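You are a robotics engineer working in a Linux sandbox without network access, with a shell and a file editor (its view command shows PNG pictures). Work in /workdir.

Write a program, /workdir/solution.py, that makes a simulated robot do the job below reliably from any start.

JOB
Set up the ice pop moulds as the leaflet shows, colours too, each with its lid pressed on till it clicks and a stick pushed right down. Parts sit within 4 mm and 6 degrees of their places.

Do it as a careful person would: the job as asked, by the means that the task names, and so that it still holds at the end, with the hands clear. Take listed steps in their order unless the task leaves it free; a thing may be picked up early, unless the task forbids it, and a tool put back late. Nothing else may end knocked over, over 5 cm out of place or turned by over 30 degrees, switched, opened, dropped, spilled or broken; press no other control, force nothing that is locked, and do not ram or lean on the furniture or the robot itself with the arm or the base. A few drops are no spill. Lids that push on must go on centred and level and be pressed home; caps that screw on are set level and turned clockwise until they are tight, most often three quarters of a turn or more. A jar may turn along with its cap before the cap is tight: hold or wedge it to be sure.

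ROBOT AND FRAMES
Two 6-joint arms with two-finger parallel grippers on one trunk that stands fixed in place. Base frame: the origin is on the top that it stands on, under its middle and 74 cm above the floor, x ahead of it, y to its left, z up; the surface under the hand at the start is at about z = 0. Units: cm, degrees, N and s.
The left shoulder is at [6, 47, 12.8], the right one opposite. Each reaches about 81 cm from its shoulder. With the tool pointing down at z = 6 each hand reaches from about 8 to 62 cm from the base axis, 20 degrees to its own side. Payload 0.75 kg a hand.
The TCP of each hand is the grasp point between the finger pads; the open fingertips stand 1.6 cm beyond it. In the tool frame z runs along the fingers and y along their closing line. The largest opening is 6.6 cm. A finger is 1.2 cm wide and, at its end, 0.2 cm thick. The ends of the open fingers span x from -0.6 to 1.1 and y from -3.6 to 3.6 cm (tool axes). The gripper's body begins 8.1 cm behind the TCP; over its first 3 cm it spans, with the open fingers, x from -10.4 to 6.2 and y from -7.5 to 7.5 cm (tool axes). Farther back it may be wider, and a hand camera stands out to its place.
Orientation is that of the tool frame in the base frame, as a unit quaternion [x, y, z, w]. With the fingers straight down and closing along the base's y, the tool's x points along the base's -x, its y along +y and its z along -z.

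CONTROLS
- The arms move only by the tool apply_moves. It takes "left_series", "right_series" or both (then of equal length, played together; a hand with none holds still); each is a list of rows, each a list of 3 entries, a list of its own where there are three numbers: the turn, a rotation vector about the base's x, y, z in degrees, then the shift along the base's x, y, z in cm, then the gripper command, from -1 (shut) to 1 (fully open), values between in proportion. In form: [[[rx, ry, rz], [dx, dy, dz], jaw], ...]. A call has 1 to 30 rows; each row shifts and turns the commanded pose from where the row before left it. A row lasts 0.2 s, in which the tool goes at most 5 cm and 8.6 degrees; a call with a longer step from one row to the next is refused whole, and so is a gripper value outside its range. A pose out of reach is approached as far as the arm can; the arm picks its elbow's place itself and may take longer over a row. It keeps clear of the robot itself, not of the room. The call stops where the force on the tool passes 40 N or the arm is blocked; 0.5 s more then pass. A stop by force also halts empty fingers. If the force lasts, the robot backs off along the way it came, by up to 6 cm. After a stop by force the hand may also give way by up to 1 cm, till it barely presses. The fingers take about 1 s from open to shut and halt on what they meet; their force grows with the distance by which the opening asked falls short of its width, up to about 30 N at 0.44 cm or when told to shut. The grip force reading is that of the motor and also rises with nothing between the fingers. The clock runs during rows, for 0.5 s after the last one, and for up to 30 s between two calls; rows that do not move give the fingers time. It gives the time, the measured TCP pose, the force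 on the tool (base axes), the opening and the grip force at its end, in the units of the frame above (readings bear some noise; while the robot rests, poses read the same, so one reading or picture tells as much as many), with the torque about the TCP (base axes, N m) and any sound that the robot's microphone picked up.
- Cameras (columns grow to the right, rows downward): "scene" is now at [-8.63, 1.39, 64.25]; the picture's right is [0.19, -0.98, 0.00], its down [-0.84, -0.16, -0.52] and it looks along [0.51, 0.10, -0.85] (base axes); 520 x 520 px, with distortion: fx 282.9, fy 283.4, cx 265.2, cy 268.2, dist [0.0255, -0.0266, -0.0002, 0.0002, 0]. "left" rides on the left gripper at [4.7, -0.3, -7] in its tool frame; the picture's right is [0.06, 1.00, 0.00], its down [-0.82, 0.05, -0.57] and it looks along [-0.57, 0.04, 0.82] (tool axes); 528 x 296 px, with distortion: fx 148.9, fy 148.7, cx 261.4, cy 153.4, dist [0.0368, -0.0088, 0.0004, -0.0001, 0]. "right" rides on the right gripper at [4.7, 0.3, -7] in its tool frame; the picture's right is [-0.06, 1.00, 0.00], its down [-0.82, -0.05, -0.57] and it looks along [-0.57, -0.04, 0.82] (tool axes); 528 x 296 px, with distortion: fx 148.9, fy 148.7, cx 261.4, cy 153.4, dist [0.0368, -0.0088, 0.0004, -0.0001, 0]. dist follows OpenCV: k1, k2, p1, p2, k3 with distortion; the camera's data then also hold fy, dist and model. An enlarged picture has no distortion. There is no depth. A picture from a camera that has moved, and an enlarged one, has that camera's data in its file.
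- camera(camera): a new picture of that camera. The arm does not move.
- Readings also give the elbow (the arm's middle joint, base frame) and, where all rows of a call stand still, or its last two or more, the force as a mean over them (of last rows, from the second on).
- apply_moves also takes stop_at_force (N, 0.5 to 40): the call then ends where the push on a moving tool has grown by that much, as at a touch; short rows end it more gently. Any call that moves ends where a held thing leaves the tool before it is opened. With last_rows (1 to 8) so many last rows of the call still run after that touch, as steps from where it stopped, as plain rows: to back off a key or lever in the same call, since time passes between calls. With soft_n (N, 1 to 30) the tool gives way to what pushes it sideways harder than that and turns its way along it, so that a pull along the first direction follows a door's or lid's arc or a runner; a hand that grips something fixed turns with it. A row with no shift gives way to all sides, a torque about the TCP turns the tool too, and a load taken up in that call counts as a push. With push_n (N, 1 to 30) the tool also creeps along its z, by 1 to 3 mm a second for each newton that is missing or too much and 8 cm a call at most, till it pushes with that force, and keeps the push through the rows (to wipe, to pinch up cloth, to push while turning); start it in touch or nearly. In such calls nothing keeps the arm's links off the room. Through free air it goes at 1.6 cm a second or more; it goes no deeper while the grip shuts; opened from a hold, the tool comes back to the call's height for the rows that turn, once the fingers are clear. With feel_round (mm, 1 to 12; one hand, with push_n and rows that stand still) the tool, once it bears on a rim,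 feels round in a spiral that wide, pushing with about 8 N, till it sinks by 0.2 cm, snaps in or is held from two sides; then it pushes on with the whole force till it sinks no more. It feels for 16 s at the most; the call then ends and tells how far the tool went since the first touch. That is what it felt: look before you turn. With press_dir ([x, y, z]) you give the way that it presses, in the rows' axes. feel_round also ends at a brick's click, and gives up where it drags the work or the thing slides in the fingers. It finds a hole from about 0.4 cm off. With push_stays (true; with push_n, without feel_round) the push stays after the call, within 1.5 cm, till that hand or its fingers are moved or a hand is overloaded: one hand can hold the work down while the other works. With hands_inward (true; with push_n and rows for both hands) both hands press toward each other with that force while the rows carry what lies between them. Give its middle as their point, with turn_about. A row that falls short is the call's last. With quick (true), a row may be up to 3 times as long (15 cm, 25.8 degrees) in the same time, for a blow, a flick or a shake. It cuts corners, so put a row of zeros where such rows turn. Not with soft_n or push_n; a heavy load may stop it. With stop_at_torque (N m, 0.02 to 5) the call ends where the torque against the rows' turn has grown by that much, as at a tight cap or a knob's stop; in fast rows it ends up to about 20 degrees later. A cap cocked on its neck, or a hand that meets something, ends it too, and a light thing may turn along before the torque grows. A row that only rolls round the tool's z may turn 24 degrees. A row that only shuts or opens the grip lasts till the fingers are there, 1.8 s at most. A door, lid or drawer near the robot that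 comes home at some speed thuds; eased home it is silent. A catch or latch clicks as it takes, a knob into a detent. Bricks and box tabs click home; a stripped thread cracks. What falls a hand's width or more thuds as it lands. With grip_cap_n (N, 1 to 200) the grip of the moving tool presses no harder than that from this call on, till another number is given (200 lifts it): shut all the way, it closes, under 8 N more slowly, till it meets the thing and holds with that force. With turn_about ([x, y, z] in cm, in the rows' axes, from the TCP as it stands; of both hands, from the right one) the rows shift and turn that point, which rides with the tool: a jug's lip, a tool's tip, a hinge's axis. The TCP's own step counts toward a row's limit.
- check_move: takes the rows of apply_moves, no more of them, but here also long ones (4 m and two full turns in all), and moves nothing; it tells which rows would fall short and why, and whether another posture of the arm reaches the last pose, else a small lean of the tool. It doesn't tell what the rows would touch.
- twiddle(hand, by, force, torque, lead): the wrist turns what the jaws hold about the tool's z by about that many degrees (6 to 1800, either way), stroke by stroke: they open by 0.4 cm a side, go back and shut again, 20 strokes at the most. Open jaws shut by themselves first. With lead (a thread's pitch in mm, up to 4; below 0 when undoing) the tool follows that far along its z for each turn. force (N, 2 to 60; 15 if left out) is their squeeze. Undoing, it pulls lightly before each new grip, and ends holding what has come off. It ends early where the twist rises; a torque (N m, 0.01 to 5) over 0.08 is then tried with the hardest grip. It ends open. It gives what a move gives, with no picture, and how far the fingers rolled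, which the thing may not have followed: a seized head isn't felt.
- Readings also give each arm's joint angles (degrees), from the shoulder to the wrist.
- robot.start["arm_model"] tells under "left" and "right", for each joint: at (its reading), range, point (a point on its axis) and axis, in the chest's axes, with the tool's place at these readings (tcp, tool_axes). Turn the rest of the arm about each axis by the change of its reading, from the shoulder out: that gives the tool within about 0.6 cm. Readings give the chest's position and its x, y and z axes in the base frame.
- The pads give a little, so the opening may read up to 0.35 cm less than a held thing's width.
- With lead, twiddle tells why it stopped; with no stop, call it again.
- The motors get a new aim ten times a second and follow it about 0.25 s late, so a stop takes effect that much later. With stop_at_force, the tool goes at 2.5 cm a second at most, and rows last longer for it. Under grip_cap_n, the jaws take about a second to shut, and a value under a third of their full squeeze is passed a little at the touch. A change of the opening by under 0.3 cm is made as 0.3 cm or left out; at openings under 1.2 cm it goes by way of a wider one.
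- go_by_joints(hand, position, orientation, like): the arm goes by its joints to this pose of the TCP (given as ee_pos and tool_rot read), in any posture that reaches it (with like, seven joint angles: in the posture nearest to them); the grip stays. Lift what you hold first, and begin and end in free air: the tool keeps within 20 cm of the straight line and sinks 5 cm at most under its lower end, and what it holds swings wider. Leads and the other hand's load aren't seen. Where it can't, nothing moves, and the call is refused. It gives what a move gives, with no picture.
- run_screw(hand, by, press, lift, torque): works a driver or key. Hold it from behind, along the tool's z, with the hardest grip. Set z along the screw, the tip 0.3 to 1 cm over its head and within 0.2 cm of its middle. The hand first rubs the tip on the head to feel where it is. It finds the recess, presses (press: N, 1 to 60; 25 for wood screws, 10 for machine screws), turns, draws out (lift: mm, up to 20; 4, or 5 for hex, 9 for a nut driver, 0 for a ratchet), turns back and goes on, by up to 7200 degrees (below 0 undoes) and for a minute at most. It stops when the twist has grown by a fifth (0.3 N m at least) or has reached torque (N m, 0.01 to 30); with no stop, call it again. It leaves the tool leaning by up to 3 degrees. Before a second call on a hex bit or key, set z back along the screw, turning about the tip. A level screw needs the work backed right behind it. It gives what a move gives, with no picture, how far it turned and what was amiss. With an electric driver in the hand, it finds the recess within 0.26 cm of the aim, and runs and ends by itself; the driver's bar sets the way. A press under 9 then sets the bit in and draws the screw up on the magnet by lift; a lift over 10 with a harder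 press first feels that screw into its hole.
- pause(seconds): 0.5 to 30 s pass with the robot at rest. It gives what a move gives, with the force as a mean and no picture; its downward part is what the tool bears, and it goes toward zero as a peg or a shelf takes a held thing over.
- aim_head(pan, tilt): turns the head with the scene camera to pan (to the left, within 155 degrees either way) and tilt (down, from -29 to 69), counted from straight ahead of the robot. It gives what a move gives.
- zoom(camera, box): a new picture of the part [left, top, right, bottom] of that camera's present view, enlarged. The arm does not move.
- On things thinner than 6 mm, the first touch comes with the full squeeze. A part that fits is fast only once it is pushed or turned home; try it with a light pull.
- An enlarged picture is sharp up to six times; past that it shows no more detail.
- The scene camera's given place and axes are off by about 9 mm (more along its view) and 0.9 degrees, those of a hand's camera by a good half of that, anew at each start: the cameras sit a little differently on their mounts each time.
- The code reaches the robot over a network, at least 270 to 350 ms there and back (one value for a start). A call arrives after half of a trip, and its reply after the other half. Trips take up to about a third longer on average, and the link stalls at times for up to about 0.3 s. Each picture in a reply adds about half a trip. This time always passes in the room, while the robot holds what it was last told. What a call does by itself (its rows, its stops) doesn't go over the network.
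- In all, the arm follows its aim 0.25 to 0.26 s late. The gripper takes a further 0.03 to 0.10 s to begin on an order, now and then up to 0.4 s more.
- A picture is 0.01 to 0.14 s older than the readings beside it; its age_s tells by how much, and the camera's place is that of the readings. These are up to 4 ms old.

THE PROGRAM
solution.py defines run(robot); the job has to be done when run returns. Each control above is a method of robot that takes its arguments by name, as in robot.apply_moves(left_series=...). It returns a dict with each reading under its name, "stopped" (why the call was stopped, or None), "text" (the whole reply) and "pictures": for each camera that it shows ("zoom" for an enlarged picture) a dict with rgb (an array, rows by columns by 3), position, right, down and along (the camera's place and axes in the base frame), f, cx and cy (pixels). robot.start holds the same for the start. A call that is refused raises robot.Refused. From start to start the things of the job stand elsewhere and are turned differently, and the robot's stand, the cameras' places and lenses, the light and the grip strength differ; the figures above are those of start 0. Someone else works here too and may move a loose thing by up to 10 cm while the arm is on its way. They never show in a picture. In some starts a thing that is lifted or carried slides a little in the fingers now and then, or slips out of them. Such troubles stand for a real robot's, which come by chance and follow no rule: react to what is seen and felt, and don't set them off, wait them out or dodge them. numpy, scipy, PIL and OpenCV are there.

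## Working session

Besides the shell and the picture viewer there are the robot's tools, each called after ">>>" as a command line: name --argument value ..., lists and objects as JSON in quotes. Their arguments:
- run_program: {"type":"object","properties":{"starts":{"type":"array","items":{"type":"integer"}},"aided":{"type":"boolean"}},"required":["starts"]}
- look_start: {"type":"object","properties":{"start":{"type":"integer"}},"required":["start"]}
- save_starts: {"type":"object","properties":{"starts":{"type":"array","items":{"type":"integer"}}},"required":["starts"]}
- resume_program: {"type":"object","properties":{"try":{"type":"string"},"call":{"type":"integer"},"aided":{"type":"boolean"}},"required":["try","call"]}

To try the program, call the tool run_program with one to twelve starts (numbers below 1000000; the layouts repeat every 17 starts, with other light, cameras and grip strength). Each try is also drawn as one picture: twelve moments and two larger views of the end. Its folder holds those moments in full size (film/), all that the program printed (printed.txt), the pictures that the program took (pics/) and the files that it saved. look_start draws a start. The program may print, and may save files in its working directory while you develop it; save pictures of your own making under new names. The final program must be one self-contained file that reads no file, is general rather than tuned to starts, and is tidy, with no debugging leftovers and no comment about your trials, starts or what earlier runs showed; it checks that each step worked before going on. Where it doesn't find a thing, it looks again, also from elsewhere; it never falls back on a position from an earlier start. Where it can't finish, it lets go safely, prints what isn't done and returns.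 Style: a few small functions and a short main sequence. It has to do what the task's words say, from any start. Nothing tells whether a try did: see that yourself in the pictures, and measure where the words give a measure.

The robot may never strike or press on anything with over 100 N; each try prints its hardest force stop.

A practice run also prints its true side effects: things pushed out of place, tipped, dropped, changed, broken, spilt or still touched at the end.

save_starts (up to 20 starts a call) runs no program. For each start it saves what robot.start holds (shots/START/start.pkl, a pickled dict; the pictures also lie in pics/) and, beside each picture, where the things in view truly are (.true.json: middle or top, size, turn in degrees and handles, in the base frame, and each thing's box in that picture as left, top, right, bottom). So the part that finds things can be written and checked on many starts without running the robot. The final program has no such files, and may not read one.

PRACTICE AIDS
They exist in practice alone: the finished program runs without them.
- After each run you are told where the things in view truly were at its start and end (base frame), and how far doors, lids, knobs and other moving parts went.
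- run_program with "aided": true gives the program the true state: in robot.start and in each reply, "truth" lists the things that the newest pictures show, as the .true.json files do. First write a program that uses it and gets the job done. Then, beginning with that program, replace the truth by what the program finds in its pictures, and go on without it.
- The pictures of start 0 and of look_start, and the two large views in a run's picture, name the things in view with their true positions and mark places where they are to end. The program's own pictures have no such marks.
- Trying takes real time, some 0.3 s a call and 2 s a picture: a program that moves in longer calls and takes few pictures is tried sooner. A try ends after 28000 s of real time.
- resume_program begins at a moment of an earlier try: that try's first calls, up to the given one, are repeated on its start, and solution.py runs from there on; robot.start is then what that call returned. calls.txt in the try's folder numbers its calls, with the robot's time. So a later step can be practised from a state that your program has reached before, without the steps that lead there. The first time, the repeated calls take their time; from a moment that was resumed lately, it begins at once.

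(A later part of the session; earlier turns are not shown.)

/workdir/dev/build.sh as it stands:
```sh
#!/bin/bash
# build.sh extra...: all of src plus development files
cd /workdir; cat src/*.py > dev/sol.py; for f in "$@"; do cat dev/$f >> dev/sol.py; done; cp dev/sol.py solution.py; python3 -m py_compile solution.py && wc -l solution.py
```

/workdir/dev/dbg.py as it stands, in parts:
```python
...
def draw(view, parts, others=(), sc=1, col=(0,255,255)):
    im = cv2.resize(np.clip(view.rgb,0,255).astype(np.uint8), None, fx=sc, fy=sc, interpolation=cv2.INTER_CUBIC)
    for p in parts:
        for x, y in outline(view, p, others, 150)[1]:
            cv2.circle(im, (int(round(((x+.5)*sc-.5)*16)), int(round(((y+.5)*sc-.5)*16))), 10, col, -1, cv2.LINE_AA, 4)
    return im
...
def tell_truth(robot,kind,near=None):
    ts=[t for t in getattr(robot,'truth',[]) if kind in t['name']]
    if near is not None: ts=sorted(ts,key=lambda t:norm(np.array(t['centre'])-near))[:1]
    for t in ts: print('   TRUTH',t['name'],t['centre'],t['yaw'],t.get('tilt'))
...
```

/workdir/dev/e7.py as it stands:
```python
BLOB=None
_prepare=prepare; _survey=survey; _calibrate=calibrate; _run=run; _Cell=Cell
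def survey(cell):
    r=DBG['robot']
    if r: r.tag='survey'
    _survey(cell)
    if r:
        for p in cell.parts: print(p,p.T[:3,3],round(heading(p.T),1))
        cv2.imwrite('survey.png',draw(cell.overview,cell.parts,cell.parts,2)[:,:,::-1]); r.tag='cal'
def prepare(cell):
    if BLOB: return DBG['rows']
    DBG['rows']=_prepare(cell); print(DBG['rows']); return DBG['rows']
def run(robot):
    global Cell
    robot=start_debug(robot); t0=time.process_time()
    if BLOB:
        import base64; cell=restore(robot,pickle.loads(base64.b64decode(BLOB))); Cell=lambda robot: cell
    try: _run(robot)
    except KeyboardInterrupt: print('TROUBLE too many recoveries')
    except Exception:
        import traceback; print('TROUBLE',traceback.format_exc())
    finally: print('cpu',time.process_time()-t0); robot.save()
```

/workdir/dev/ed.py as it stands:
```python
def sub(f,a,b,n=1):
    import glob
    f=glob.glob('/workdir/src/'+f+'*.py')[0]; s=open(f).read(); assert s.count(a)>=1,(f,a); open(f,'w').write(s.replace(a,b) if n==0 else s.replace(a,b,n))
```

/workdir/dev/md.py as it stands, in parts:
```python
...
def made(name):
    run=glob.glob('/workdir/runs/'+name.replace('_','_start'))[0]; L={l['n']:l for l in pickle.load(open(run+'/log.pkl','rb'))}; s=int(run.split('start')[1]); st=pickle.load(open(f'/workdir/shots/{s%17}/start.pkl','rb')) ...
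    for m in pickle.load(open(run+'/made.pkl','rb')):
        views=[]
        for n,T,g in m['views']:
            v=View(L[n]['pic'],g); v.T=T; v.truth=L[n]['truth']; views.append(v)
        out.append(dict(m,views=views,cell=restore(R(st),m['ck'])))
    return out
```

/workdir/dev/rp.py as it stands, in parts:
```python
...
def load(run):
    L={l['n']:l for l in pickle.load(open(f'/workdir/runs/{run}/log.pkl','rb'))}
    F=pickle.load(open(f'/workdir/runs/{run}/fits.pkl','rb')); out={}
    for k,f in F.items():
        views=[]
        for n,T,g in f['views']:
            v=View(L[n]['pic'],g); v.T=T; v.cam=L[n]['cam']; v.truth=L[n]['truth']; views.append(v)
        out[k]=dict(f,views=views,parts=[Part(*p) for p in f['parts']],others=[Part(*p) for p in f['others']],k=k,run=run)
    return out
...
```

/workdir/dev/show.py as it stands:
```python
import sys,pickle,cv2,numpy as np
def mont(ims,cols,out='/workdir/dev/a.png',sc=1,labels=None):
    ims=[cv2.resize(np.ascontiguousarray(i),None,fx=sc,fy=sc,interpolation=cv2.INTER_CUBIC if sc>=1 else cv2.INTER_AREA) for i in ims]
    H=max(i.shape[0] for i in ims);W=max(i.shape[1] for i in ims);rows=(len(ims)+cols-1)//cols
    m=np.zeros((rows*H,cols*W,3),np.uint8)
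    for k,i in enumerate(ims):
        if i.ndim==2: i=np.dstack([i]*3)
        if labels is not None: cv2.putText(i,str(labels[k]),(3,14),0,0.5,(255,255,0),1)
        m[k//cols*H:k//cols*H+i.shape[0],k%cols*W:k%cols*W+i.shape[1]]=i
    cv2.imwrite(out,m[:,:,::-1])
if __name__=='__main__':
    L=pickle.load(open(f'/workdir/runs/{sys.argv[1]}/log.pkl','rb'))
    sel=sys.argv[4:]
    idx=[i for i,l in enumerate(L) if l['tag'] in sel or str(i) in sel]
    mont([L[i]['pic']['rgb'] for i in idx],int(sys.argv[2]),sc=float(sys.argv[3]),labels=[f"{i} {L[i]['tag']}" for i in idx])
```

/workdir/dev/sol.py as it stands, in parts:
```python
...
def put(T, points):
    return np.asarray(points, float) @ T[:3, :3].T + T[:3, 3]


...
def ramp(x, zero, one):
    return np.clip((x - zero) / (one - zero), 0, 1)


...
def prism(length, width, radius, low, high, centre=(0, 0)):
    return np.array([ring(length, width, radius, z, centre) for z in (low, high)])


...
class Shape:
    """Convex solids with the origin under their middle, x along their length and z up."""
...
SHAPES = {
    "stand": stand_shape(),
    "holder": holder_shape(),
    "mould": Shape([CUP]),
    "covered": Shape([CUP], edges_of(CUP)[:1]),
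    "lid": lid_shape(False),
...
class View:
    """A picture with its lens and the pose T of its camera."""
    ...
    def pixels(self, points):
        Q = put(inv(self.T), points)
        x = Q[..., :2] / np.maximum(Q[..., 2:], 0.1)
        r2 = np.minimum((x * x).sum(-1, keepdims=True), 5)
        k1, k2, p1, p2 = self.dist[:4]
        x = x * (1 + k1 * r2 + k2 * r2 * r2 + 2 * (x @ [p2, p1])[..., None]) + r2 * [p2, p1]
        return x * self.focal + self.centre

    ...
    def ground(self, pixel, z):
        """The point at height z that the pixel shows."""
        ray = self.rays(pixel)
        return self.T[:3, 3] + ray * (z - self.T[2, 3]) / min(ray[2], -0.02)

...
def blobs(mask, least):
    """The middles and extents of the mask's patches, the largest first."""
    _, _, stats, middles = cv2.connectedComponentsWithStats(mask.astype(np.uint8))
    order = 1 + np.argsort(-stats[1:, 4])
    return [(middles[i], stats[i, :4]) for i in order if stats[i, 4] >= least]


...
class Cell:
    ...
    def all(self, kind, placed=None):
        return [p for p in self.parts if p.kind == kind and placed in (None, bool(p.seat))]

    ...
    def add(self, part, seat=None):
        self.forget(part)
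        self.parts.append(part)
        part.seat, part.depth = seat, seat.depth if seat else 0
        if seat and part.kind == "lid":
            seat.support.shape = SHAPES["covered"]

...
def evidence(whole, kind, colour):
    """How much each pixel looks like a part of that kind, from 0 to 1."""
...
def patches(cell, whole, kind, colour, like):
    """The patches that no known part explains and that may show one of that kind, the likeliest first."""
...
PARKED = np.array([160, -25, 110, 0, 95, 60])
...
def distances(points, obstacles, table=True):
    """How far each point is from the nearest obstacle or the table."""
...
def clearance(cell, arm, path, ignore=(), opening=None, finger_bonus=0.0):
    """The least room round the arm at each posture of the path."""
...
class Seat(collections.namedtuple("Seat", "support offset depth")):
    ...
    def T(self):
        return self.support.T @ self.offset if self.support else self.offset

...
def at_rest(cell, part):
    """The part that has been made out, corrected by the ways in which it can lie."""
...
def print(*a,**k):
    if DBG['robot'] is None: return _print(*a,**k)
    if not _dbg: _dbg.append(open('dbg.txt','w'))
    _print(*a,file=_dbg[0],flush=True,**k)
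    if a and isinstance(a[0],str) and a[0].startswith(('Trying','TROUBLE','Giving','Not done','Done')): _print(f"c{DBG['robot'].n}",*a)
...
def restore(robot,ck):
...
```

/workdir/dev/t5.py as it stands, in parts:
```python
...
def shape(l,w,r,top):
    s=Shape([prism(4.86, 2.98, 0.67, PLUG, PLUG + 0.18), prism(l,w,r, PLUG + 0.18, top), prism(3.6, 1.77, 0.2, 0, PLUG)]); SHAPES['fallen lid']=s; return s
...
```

```bash
cd /workdir/dev; sed -i "s/ts=\[t for t in getattr(robot,'truth',\[\]) if kind in t\['name'\]\]/ts=[t for t in vars(robot).get('truth',[]) if kind in t['name']]/" dbg.py; sed -i "s/print('TROUBLE',traceback.format_exc())/print('  ',traceback.format_exc()); print('TROUBLE',traceback.format_exc()[-300:])/" e7.py; grep -n "truth" dbg.py | cut -c1-140; ./build.sh dbg.py e7.py; for s in 501 502 503 505 510 511; do echo == $s; grep -B7 -A6 "Trying" ../runs/035_start$s/dbg.txt | cut -c1-150; done; grep -h "made out" ../runs/035_*/dbg.txt
```

```text
13:                a='left' if 'left_series' in kw else 'right'; s.moves.append(dict(n=s.n,arm=a,opt={k:v for k,v in kw.items() if 'series' 
14:            if z.get('truth'): s.truth = z['truth']
16:                s.log.append(dict(n=s.n, tag=s.tag, cam=kw['camera'], box=kw.get('box'), pic=list(z['pictures'].values())[0], truth=z.get
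17:                    state={k: v for k, v in s.state.items() if k not in ('pictures', 'text', 'truth', 'arm_model')}))
64:def tell_truth(robot,kind,near=None):
65:    ts=[t for t in vars(robot).get('truth',[]) if kind in t['name']]
116:        print('   MADE',len(MADE),'c',r.n,p and (p.middle,p.T[:3,2],round(heading(p.T)),p.astray,p.depth),'cpu',round(time.process_time(
1950 solution.py
== 501
   fit#52 c246 mouldx1 ok 0.97 n 135 tries 1 [ 0.11  0.03 -0.03  0.35  0.19  0.07]
   inspect True [ 0.11  0.03 -0.03  0.35  0.19  0.07]
CARRY white lid c 246 t 473.5
plan white lid right 0.64 1.3 0.64 green mould
   fit#53 c249 lidx1 ok 1.00 n 130 tries 1 [ 0.02 -0.02  0.01 -0.03  0.03  0.06]
   fit#54 c251 lidx1 FAILED 0.00 n 3 tries 11 [ 0.  0. -0.  0. -0.  0.]
   width 2.89 [-1.4 -0.9  0.5] [-1.1   0.04 -2.81  0.08  0.15  0.23]
Trying again: the fingers did not get hold of the white lid.
   group blue holder [ 0.15 -0.02 -0.    0.    0.04 -0.01]
   still there wood row 0.85 260
   still there white lid 1.0 124
   still there white lid 1.0 127
   still there white lid 1.0 117
   still there white lid 1.0 141
== 502
   fit#88 c355 standx12 ok 0.91 n 373 tries 1 [ 0.02 -0.01 -0.03  0.07  0.15 -0.03]
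   fit#89 c355 lidx1 ok 1.00 n 158 tries 1 [ 0.07  0.07  0.05 -0.07 -0.05 -0.37]
   inspect True [ 0.07  0.07  0.05 -0.07 -0.05 -0.37]
CARRY white lid c 355 t 664.5
plan white lid right 0.65 1.3 0.04 green mould
   fit#90 c358 lidx1 FAILED 0.00 n 20 tries 11 [-0.  0.  0.  0.  0. -0.]
   width 3.0 [-0.2  3.7 -0.1] [-0.17 -0.15 -4.72 -0.02 -0.45  0.14]
Trying again: the fingers did not get hold of the white lid.
   group blue holder [ 0.08 -0.04  0.01 -0.    0.    0.28]
   still there wood row 0.94 260
   still there wood stick 0.96 143
   still there wood stick 0.96 140
   still there wood stick 0.94 137
   still there wood stick 0.95 136
== 503
CARRY wood stick c 368 t 714.6
plan wood stick left 1.79 0.2 1.44 white lid
   fit#98 c372 stickx1 ok 0.91 n 144 tries 1 [-0.04  0.   -0.01 -0.07 -1.07 -1.66]
   fit#99 c374 stickx1 ok 0.92 n 154 tries 1 [ 0.01  0.01 -0.01 -0.07 -0.12 -0.2 ]
   !! c 378 stopped in row 3 (left hand): the force on the tool changed by as much as was asked; the commanded pose now li None
   !! c 379 stopped in row 2 (left hand): the force on the tool changed by as much as was asked; the commanded pose now li None
   width 1.78 [-4.5  6.3 -1.8] [-1.29  0.16 -2.39  0.03  0.08  0.1 ]
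Trying again: the fingers did not get hold of the wood stick.
   group blue holder [ 0.05 -0.07  0.01  0.    0.07 -0.1 ]
   still there wood row 0.91 260
   still there wood stick 0.89 138
   still there wood stick 0.87 137
   still there wood stick 0.86 135
   still there wood stick 0.86 132
== 505
   inspect True [-0.01  0.02 -0.08 -0.06 -0.08 -0.07]
CARRY wood stick c 471 t 895.2
plan wood stick right 0.0 0.2 0.0 white lid
   fit#134 c473 stickx1 ok 0.99 n 113 tries 1 [-0.34  0.14 -0.01  0.73 -0.67 -0.97]
   fit#135 c475 stickx1 ok 0.98 n 148 tries 1 [-0.01  0.01 -0.01  0.06  0.02 -0.35]
   width 0.09 [-1.5 -1.1  3. ] [-0.01  0.03  0.2  -0.17  0.15  0.52]
   !! c 486 stopped in row 10 (right hand): the held thing left the tool; the commanded pose is now the measured one thud
Trying again: the wood stick has slipped out of the fingers.
   group blue holder [ 0.   -0.13  0.03 -0.02 -0.01  0.06]
   still there wood row 1.0 260
   still there wood stick 0.05 138
   still there wood stick 0.06 137
   still there wood stick 0.05 132
   still there wood stick 0.05 132
== 510
   inspect True [-0.04  0.1   0.15  0.03  0.11  0.24]
CARRY wood stick c 369 t 679.8
plan wood stick right 3.13 0.2 0.04 white lid
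   fit#98 c371 stickx1 ok 0.97 n 136 tries 1 [-0.23  0.1  -0.01  0.58  0.74 -1.49]
   fit#99 c373 stickx1 ok 0.97 n 159 tries 1 [-0.    0.01 -0.01 -0.03  0.11 -0.32]
   width 0.07 [-0.8 -0.2  3.5] [ 0.02  0.06  0.12 -0.1  -0.08 -0.17]
   !! c 380 stopped in row 12 (right hand): the held thing left the tool; the commanded pose is now the measured one None
Trying again: the wood stick has slipped out of the fingers.
   group blue holder [ 0.04  0.17  0.01  0.05 -0.08  0.32]
   still there wood row 0.77 260
   still there wood stick 0.05 129
   still there wood stick 0.94 126
   still there wood stick 0.95 122
   still there wood stick 0.91 119
== 511
{'pink': (26.3, 28), 'green': (8.9, 71), 'yellow': (45.7, 49)}
{'pink': (26.8, 44), 'green': (8.5, 23), 'yellow': (48.8, 66)}
[['pink', 'yellow', 'green'], ['green', 'pink', 'yellow']]
CARRY blue holder c 59 t 111.8
plan blue holder left 0.36 0.8 0.36 steel stand
   fit#3 c62 holderx1 FAILED 0.39 n 84 tries 11 [-0.  0.  0.  0.  0.  0.]
   width 3.5 [ 1.2 -2.   0.3] [-2.47 -0.05 -4.27  0.18 -0.14  0.37]
Trying again: the fingers did not get hold of the blue holder.
   group steel stand [ 0.02 -0.03  0.   -0.    0.   -0.15]
   still there wood row 0.88 260
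   still there pink mould 1.0 183
   still there pink mould 0.99 203
   still there green mould 0.96 179
   still there green mould 0.97 164
   made out white lid 14 0.28 [63.9  16.19  7.85] [ 0.58  0.74 -0.34] 0
   made out white lid 225 0.77 [ 17.15 -32.07   0.97] [-0.    0.02  1.  ] 0
   made out wood stick 69 0.89 [ 50.29 -19.41   6.34] [0. 0. 1.] 0
   made out white lid 1 0.15 [ -4.17 -49.74   5.39] [-0.01  0.19  0.98] 0
   made out wood stick 520 0.97 [ 25.1  -29.2    0.22] [-1.  -0.1  0. ] 0
   made out blue holder 621 0.94 [57.13  0.21  1.22] [0. 0. 1.] 0
```

```bash
cd /workdir/runs; grep -A14 "Trying" 035_start505/dbg.txt | cut -c1-150; grep -A22 "Trying" 035_start501/dbg.txt | cut -c1-150|tail -12; ls 035_start505/*.jpg | tail -3; python3 -c "
import cv2
a=cv2.imread('035_start505/stock1.jpg'); b=cv2.imread('035_start501/stock1.jpg')
import numpy as np
cv2.imwrite('/workdir/dev/a.png',np.hstack([a[300:900,150:900],b[300:900,150:900]]))"
```

```text
Trying again: the wood stick has slipped out of the fingers.
   group blue holder [ 0.   -0.13  0.03 -0.02 -0.01  0.06]
   still there wood row 1.0 260
   still there wood stick 0.05 138
   still there wood stick 0.06 137
   still there wood stick 0.05 132
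   still there wood stick 0.05 132
   still there wood stick 0.96 130
   still there wood stick 0.97 126
   made out wood stick 69 0.89 [ 50.29 -19.41   6.34] [0. 0. 1.] 0
   MADE 1 c 505 (array([ 50.29, -19.41,   6.3 ]), array([0., 0., 1.]), 82, True, 0) cpu 7.3
   stock {'leaflet': 1, 'stand': 1, 'rack': 1, 'holder': 1, 'mould': 6, 'lid': 6, 'stick': 5} missing [('stick', 'wood', 6)]
Not done: 3 stick(s) still to be put in place.
TROUBLE Traceback (most recent call last):
  File "solution.py", line 1946, in run
   still there wood stick 0.95 121
   still there wood stick 0.96 119
   still there wood stick 0.94 116
   made out white lid 14 0.28 [63.9  16.19  7.85] [ 0.58  0.74 -0.34] 0
   MADE 1 c 276 None cpu 10.3
   stock {'leaflet': 1, 'stand': 1, 'lid': 5, 'rack': 1, 'holder': 1, 'mould': 6, 'stick': 6} missing [('lid', 'white', 6)]
Not done: 6 lid(s) still to be put in place, 6 stick(s) still to be put in place.
TROUBLE Traceback (most recent call last):
  File "solution.py", line 1946, in run
    try: _run(robot)
         ~~~~^^^^^^^
  File "solution.py", line 1805, in run
035_start505/f135.jpg
035_start505/m01.jpg
035_start505/stock1.jpg
```

View /workdir/dev/a.png

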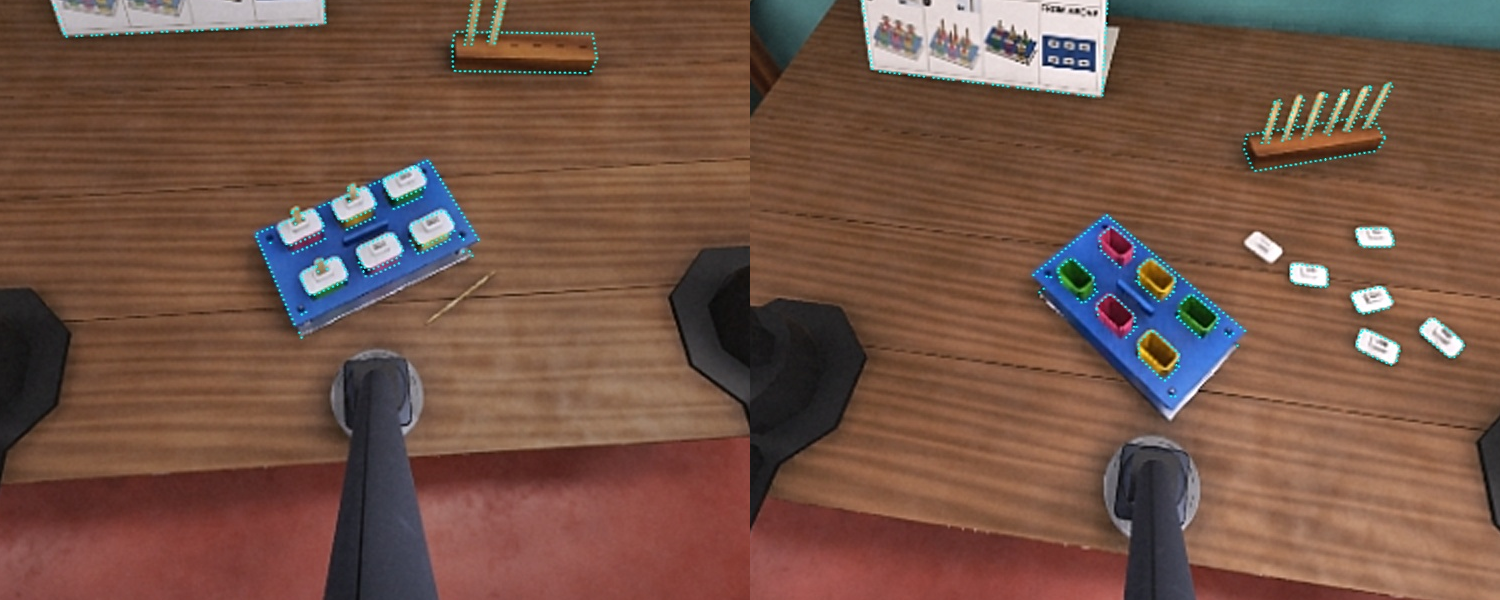

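```bash
cd /workdir/dev; cat rp.py; cat > t.py <<'E'
from rp import *
run='/workdir/runs/035_start505'
M=pickle.load(open(run+'/made.pkl','rb'))[0]; L=pickle.load(open(run+'/log.pkl','rb'))
print(M['point'],M['radius'],[v[0] for v in M['views']])
class R: start={}
cell=restore(R,M['ck'])
l=[l for l in L if l['cam']=='scene' and l['box'] is None][-1]
w=View(l['pic'],cell.gains['scene'],'scene'); w.T=cell.overview.T
like=evidence(w,'stick','wood')
for px,ext in patches(cell,w,'stick','wood',like): print(px,ext,w.ground(px,5.7),like[ext[1]:ext[1]+ext[3],ext[0]:ext[0]+ext[2]].max())
for p in cell.all('stick'): print(p.middle,p.seat is not None)
im=np.hstack([np.clip(w.rgb,0,255),np.repeat(like[...,None]*255,3,2)]).astype(np.uint8)
im=cv2.resize(im[80:400],None,fx=1.5,fy=1.5)
m=cv2.imread(run+'/m01.jpg'); m=cv2.resize(m,(im.shape[1],int(m.shape[0]*im.shape[1]/m.shape[1])))
cv2.imwrite('a.png',np.vstack([im[:,:,::-1],m]))
E
python3 t.py
```

```text
import sys; sys.path.insert(0,'/workdir/dev')
from sol import *
import sol
from show import mont
def load(run):
    L={l['n']:l for l in pickle.load(open(f'/workdir/runs/{run}/log.pkl','rb'))}
    F=pickle.load(open(f'/workdir/runs/{run}/fits.pkl','rb')); out={}
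    for k,f in F.items():
        views=[]
        for n,T,g in f['views']:
            v=View(L[n]['pic'],g); v.T=T; v.cam=L[n]['cam']; v.truth=L[n]['truth']; views.append(v)
        out[k]=dict(f,views=views,parts=[Part(*p) for p in f['parts']],others=[Part(*p) for p in f['others']],k=k,run=run)
    return out
def redo(f,sigma=None,least=None):
    parts=[Part(p.kind,p.colour,p.T) for p in f['parts']]; others=[Part(p.kind,p.colour,p.T) for p in f['others']]
    sol._track(f['views'],parts,f['sigma'] if sigma is None else sigma,others,f['pivot'],0 if least is None else least)
    r=sol._fit(f['views'],parts,f['pivot'],[1e-4]*6,[int(2*min(f['views'][0].focal[0],700)/300+2)],others)
    return r,parts,others
def pic(f,r,moved,others,sc=1,i=0):
    im=draw_fit(f['views'][i],moved,others+moved,sc); cv2.putText(im,f"{f['run'][9:]}:{f['k']} {r.share:.2f} {r.count:.0f}",(3,14),0,.5,(255,255,0),1); return im
exec(open('/workdir/dev/df.py').read())
[ 47.05 -25.24   4.5 ] 8.759945085377431 [501, 503, 505]
[342.78 176.8 ] [325 173  42   7] [ 45.92 -24.74   5.7 ] 0.8435669
[18.74  8.17  6.86] True
[12.54  5.53  6.87] True
[21.48  1.93  6.84] True
[ 50.86 -19.29   6.3 ] False
[ 51.14 -15.9    6.3 ] False
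```

View /workdir/dev/a.png

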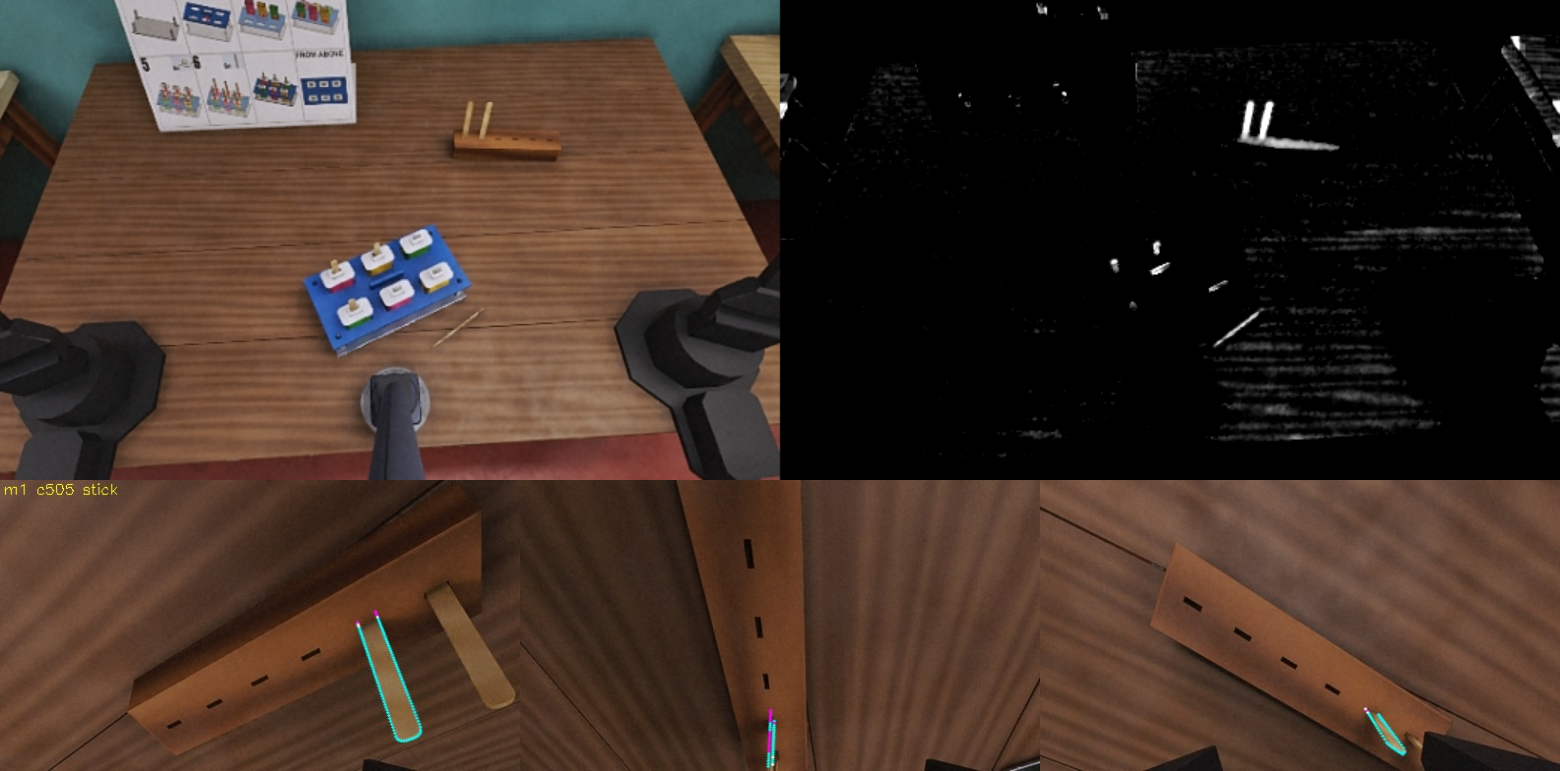

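```bash
cd /workdir/dev; cat > cand.py <<'E'
from rp import *
import glob
class R: start={}
for f in sorted(glob.glob('/workdir/runs/*/made.pkl')):
    run=os.path.dirname(f); MM=pickle.load(open(f,'rb')); L=pickle.load(open(run+'/log.pkl','rb')); seen=set()
    for i,M in enumerate(MM):
        ls=[l for l in L if l['cam']=='scene' and l['box'] is None and l['n']<M['views'][0][0]]
        if not ls or (ls[-1]['n'],M['kind']) in seen: continue
        l=ls[-1]; seen.add((l['n'],M['kind']))
        try: cell=restore(R,M['ck'])
        except Exception as e: continue
        w=View(l['pic'],cell.gains['scene'],'scene'); w.T=w.T@cell.scene_error
        fo=[m['found'] for m in MM[i:] if m['found'] is not None and m['kind']==M['kind']]
        tgt=put(fo[0],SHAPES[M['kind']].middle) if fo else None
        like=evidence(w,M['kind'],M['colour']); c=patches(cell,w,M['kind'],M['colour'],like)
        out=[]
        for px,ext in c[:6]:
            hit=tgt is not None and norm(w.pixels(tgt)-px)<16
            out.append(('*' if hit else '')+str(w.ground(px,1)[:2].round().astype(int).tolist()))
        print(run[-12:],l['n'],M['kind'],None if tgt is None else tgt.round().tolist(),len(c),' '.join(out))
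E
python3 cand.py > /tmp/old.txt; cat > p.py <<'E'
from ed import sub
sub('d_','''    mask = cv2.morphologyEx(mask, cv2.MORPH_OPEN, np.ones((2, 2) if kind == "stick" else (3, 3)))
    ranked = []
    for pixel, extent in blobs(mask, 14):
''','''    ranked = []
    for pixel, extent in blobs(mask if kind == "stick" else cv2.morphologyEx(mask, cv2.MORPH_OPEN, None), 14):
''')
sub('d_','''            ranked.append((abs(np.log(size)) - 3 * like[top:top + height, left:left + width].max(), pixel, extent))
''','''            far = sum(ramp(norm(point - handled.middle), 12, 40) for _, handled, _ in cell.tried[-1:])
            strength = like[top:top + height, left:left + width].max()
            ranked.append((abs(np.log(size)) + far - 3 * strength, pixel, extent))
''')
sub('i_','''    return at_rest(cell, part) if score > 40 and share > 0.6 else None
''','''    known = any(norm(p.middle - part.middle) < 1.5 for p in cell.all(kind))
    return at_rest(cell, part) if score > 40 and share > 0.6 and not known else None
''')
E
python3 p.py; ./build.sh dbg.py e7.py; python3 cand.py > /tmp/new.txt; wc -l /tmp/old.txt; grep stick /tmp/old.txt | cut -c1-150; echo; grep stick /tmp/new.txt | cut -c1-150; echo; grep -v stick /tmp/new.txt | cut -c1-150; diff <(grep -v stick /tmp/old.txt) <(grep -v stick /tmp/new.txt)
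```

```text
1952 solution.py
74 /tmp/old.txt
024_start244 603 stick [8.0, 0.0, 3.0] 0 
024_start244 694 stick [8.0, 5.0, 0.0] 1 *[8, 5]
024_start244 802 stick [18.0, 6.0, 0.0] 1 *[18, 6]
024_start244 918 stick [18.0, 0.0, 0.0] 2 *[21, 0] *[14, 0]
024_start244 1006 stick [24.0, -6.0, 0.0] 1 *[23, -6]
024_start244 1087 stick [25.0, -4.0, 1.0] 2 *[28, -2] [51, -13]
024_start247 472 stick [52.0, -69.0, 10.0] 1 [64, -7]
024_start247 509 stick [52.0, -69.0, 10.0] 1 [63, -8]
024_start247 541 stick [52.0, -69.0, 10.0] 7 [63, -7] [14, -78] [24, -78] [-3, -56] [79, -78] [48, -78]
024_start247 570 stick [52.0, -69.0, 10.0] 1 [64, -7]
024_start247 632 stick [56.0, -6.0, 6.0] 1 *[63, -7]
024_start247 669 stick [56.0, -6.0, 6.0] 1 *[63, -8]
024_start247 702 stick [56.0, -6.0, 6.0] 3 *[64, -7] [-3, -56] [79, -78]
024_start247 731 stick [56.0, -6.0, 6.0] 1 *[64, -7]
024_start247 806 stick [56.0, -6.0, 6.0] 1 *[64, -7]
024_start247 842 stick [56.0, -6.0, 6.0] 1 *[63, -8]
024_start247 873 stick [56.0, -6.0, 6.0] 6 *[63, -7] [-3, -56] [79, -78] [26, -78] [19, -78] [17, -74]
024_start247 901 stick [56.0, -6.0, 6.0] 1 *[63, -7]
024_start247 988 stick [24.0, -1.0, 0.0] 2 *[24, -2] [57, -7]
024_start247 1035 stick [8.0, 4.0, 1.0] 2 [57, -7] [58, -24]
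024_start247 1110 stick [18.0, -6.0, 0.0] 2 [58, -21] [57, -7]
024_start247 1210 stick [21.0, -22.0, 0.0] 3 *[21, -22] [58, -20] [57, -7]
024_start247 1299 stick [18.0, -4.0, 0.0] 3 *[16, -5] [58, -18] [57, -7]
024_start303 432 stick [12.0, -15.0, 0.0] 2 *[11, -15] [66, -77]
025_start244 589 stick [15.0, -12.0, 0.0] 1 *[15, -12]
028_start244 21 stick [15.0, -12.0, 0.0] 2 *[15, -12] [50, -18]
028_start244 58 stick [15.0, -12.0, 0.0] 1 *[15, -12]
029_start244 19 stick [21.0, -11.0, 0.0] 2 *[20, -11] [50, -19]
030_start403 286 stick [50.0, -18.0, 9.0] 3 *[58, -20] [26, 2] [23, 0]
030_start407 743 stick [31.0, -27.0, 0.0] 2 *[30, -26] [52, -49]
030_start410 576 stick [47.0, -20.0, 9.0] 5 *[55, -23] *[53, -19] [80, -81] [68, -81] [57, -76]
030_start410 611 stick [47.0, -20.0, 8.0] 5 *[55, -23] [80, -81] [68, -81] [57, -76] [52, -28]
033_start417 563 stick [17.0, -15.0, 0.0] 1 *[17, -16]
035_start505 491 stick [50.0, -19.0, 6.0] 1 [50, -27]
035_start510 385 stick [25.0, -29.0, 0.0] 2 *[24, -29] [45, -32]

024_start244 603 stick [8.0, 0.0, 3.0] 0 
024_start244 694 stick [8.0, 5.0, 0.0] 1 *[8, 5]
024_start244 802 stick [18.0, 6.0, 0.0] 2 *[18, 6] [51, -18]
024_start244 918 stick [18.0, 0.0, 0.0] 2 *[21, 0] *[14, 1]
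024_start244 1006 stick [24.0, -6.0, 0.0] 2 *[24, -6] [51, -14]
024_start244 1087 stick [25.0, -4.0, 1.0] 2 *[27, -3] [52, -13]
024_start247 472 stick [52.0, -69.0, 10.0] 1 [64, -7]
024_start247 509 stick [52.0, -69.0, 10.0] 1 [63, -7]
024_start247 541 stick [52.0, -69.0, 10.0] 7 [64, -7] [14, -78] [-3, -56] [25, -78] [80, -78] [48, -78]
024_start247 570 stick [52.0, -69.0, 10.0] 1 [63, -7]
024_start247 632 stick [56.0, -6.0, 6.0] 1 *[63, -7]
024_start247 669 stick [56.0, -6.0, 6.0] 1 *[63, -7]
024_start247 702 stick [56.0, -6.0, 6.0] 4 *[65, -7] [-3, -56] [80, -78] [25, -77]
024_start247 731 stick [56.0, -6.0, 6.0] 1 *[64, -7]
024_start247 806 stick [56.0, -6.0, 6.0] 1 *[64, -7]
024_start247 842 stick [56.0, -6.0, 6.0] 1 *[63, -7]
024_start247 873 stick [56.0, -6.0, 6.0] 7 *[63, -7] [-3, -56] [80, -78] [26, -77] [19, -78] [22, -37]
024_start247 901 stick [56.0, -6.0, 6.0] 1 *[63, -7]
024_start247 988 stick [24.0, -1.0, 0.0] 2 *[24, -1] [58, -6]
024_start247 1035 stick [8.0, 4.0, 1.0] 3 *[8, 4] [59, -23] [58, -6]
024_start247 1110 stick [18.0, -6.0, 0.0] 3 [58, -21] *[21, -6] [58, -6]
024_start247 1210 stick [21.0, -22.0, 0.0] 3 *[21, -21] [58, -19] [58, -6]
024_start247 1299 stick [18.0, -4.0, 0.0] 3 *[17, -4] [58, -17] [57, -6]
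024_start303 432 stick [12.0, -15.0, 0.0] 4 *[12, -14] [67, -77] [29, -5] [30, 5]
025_start244 589 stick [15.0, -12.0, 0.0] 1 *[15, -12]
028_start244 21 stick [15.0, -12.0, 0.0] 2 *[15, -12] [51, -18]
028_start244 58 stick [15.0, -12.0, 0.0] 1 *[15, -12]
029_start244 19 stick [21.0, -11.0, 0.0] 2 *[20, -10] [50, -18]
030_start403 286 stick [50.0, -18.0, 9.0] 2 *[58, -20] [25, 1]
030_start407 743 stick [31.0, -27.0, 0.0] 2 *[31, -26] [53, -49]
030_start410 576 stick [47.0, -20.0, 9.0] 6 *[55, -22] *[53, -19] [81, -81] [57, -76] [68, -81] [53, -29]
030_start410 611 stick [47.0, -20.0, 8.0] 6 *[55, -22] [81, -81] [68, -81] [58, -76] [72, 11] [51, -26]
033_start417 563 stick [17.0, -15.0, 0.0] 1 *[17, -15]
035_start505 491 stick [50.0, -19.0, 6.0] 2 [12, -11] [51, -27]
035_start510 385 stick [25.0, -29.0, 0.0] 2 *[25, -29] [45, -32]

024_start244 94 mould [18.0, 66.0, 4.0] 0 
024_start244 276 mould [31.0, 36.0, 2.0] 1 *[32, 37]
024_start244 388 lid [30.0, -4.0, 1.0] 1 *[30, -4]
024_start300 80 holder [60.0, -10.0, 1.0] 1 *[58, -9]
024_start300 109 holder [60.0, -10.0, 1.0] 1 *[59, -9]
024_start300 119 holder [60.0, -10.0, 1.0] 1 *[58, -8]
024_start300 127 holder [60.0, -10.0, 1.0] 1 *[58, -9]
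024_start301 319 lid [25.0, -32.0, 1.0] 1 *[25, -32]
024_start304 348 lid [43.0, -27.0, 1.0] 1 *[43, -27]
024_start304 377 lid [39.0, -17.0, 1.0] 1 *[39, -17]
024_start305 79 lid [15.0, -60.0, 1.0] 1 [16, 75]
024_start305 93 lid [15.0, -60.0, 1.0] 0 
025_start244 94 mould [18.0, 66.0, 4.0] 0 
025_start244 133 holder [58.0, 8.0, 1.0] 1 *[57, 8]
025_start244 162 holder [58.0, 8.0, 1.0] 1 *[53, 9]
025_start247 100 mould [31.0, 28.0, 1.0] 2 *[31, 28] [15, 34]
025_start303 271 lid [19.0, -13.0, 1.0] 1 *[19, -13]
025_start307 322 lid [39.0, -14.0, 1.0] 1 *[39, -14]
027_start247 18 mould [37.0, 28.0, 1.0] 1 *[37, 28]
027_start247 62 mould [22.0, 33.0, 1.0] 1 *[23, 33]
030_start407 62 lid [15.0, -60.0, 1.0] 0 
030_start407 91 lid [15.0, -60.0, 1.0] 1 [17, 75]
030_start407 106 lid [15.0, -60.0, 1.0] 0 
030_start409 253 lid [29.0, -14.0, 1.0] 1 *[29, -14]
030_start411 267 lid [27.0, -11.0, 1.0] 1 *[27, -10]
033_start412 256 lid [18.0, -13.0, 1.0] 1 *[18, -13]
033_start414 85 mould [17.0, 65.0, 4.0] 0 
033_start417 77 holder [57.0, 9.0, 1.0] 1 *[55, 9]
033_start421 259 lid [14.0, -10.0, 1.0] 1 *[14, -10]
033_start424 61 lid [14.0, -60.0, 1.0] 1 [-4, -48]
033_start424 94 lid [14.0, -60.0, 1.0] 0 
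033_start424 108 lid [14.0, -60.0, 1.0] 0 
033_start424 117 lid [14.0, -60.0, 1.0] 1 *[15, -59]
033_start431 86 mould [20.0, 66.0, 4.0] 0 
033_start431 321 lid [19.0, -17.0, 1.0] 1 *[19, -17]
035_start501 256 lid None 2 [75, 16] [33, -12]
035_start502 363 lid [17.0, -32.0, 1.0] 1 *[17, -32]
035_start509 61 lid None 2 [-3, -48] [-4, -53]
035_start511 70 holder [57.0, 0.0, 1.0] 1 *[56, 0]
```

```bash
cd /workdir/dev; cat > p.py <<'E'
from ed import sub
sub('b_','''Shape([prism(19, 19, 0, 0, 2.5), prism(13, 13, 0, 0, 15)])''','''Shape([prism(19, 19, 0, 0, 2.5), prism(13, 13, 0, 0, 15), prism(18, 12, 0, 0, 7, (-12, 0))])''')
sub('d_','''        if -4 < point[0] < 95 and abs(point[1]) < 75 and norm(point[:2]) > 7.5 and 0.3 < size < 2.6:
''','''        if on_table(cell, point) and 0.3 < size < 2.6:
''')
sub('d_','''def patches(''','''def on_table(cell, point):
    """Whether the point lies over the table and off the robot."""
    x, y, _ = point
    return -4 < x < 95 and abs(y) < 75 and np.hypot(x, y) > 7.5 and distances(point[None], cell.fixtures, False)[0] > 1


def patches(''')
E
python3 p.py; ./build.sh dbg.py e7.py; python3 cand.py > /tmp/new2.txt; diff /tmp/new.txt /tmp/new2.txt | grep '^>' | cut -c1-150; python3 - <<'E'
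from rp import *
class R: start={}
M=pickle.load(open('/workdir/runs/035_start509/made.pkl','rb'))[0]; cell=restore(R,M['ck'])
L=pickle.load(open('/workdir/runs/035_start509/log.pkl','rb'))
l=[l for l in L if l['cam']=='scene' and l['box'] is None][-1]
w=View(l['pic'],cell.gains['scene'],'scene'); w.T=cell.overview.T
cv2.imwrite('a.png',draw(w,cell.fixtures,(),1.6)[300:,:,::-1])
for a in cell.arms: print(clearance(cell,a,[PARKED],opening=6.6))
E
```

```text
1958 solution.py
> 024_start247 541 stick [52.0, -69.0, 10.0] 6 [64, -7] [14, -78] [25, -78] [80, -78] [48, -78] [27, -73]
> 024_start247 702 stick [56.0, -6.0, 6.0] 3 *[65, -7] [80, -78] [25, -77]
> 024_start247 873 stick [56.0, -6.0, 6.0] 6 *[63, -7] [80, -78] [26, -77] [19, -78] [22, -37] [18, -74]
> 033_start424 61 lid [14.0, -60.0, 1.0] 0 
> 035_start509 61 lid None 0 
[15.43]
[12.26]
```

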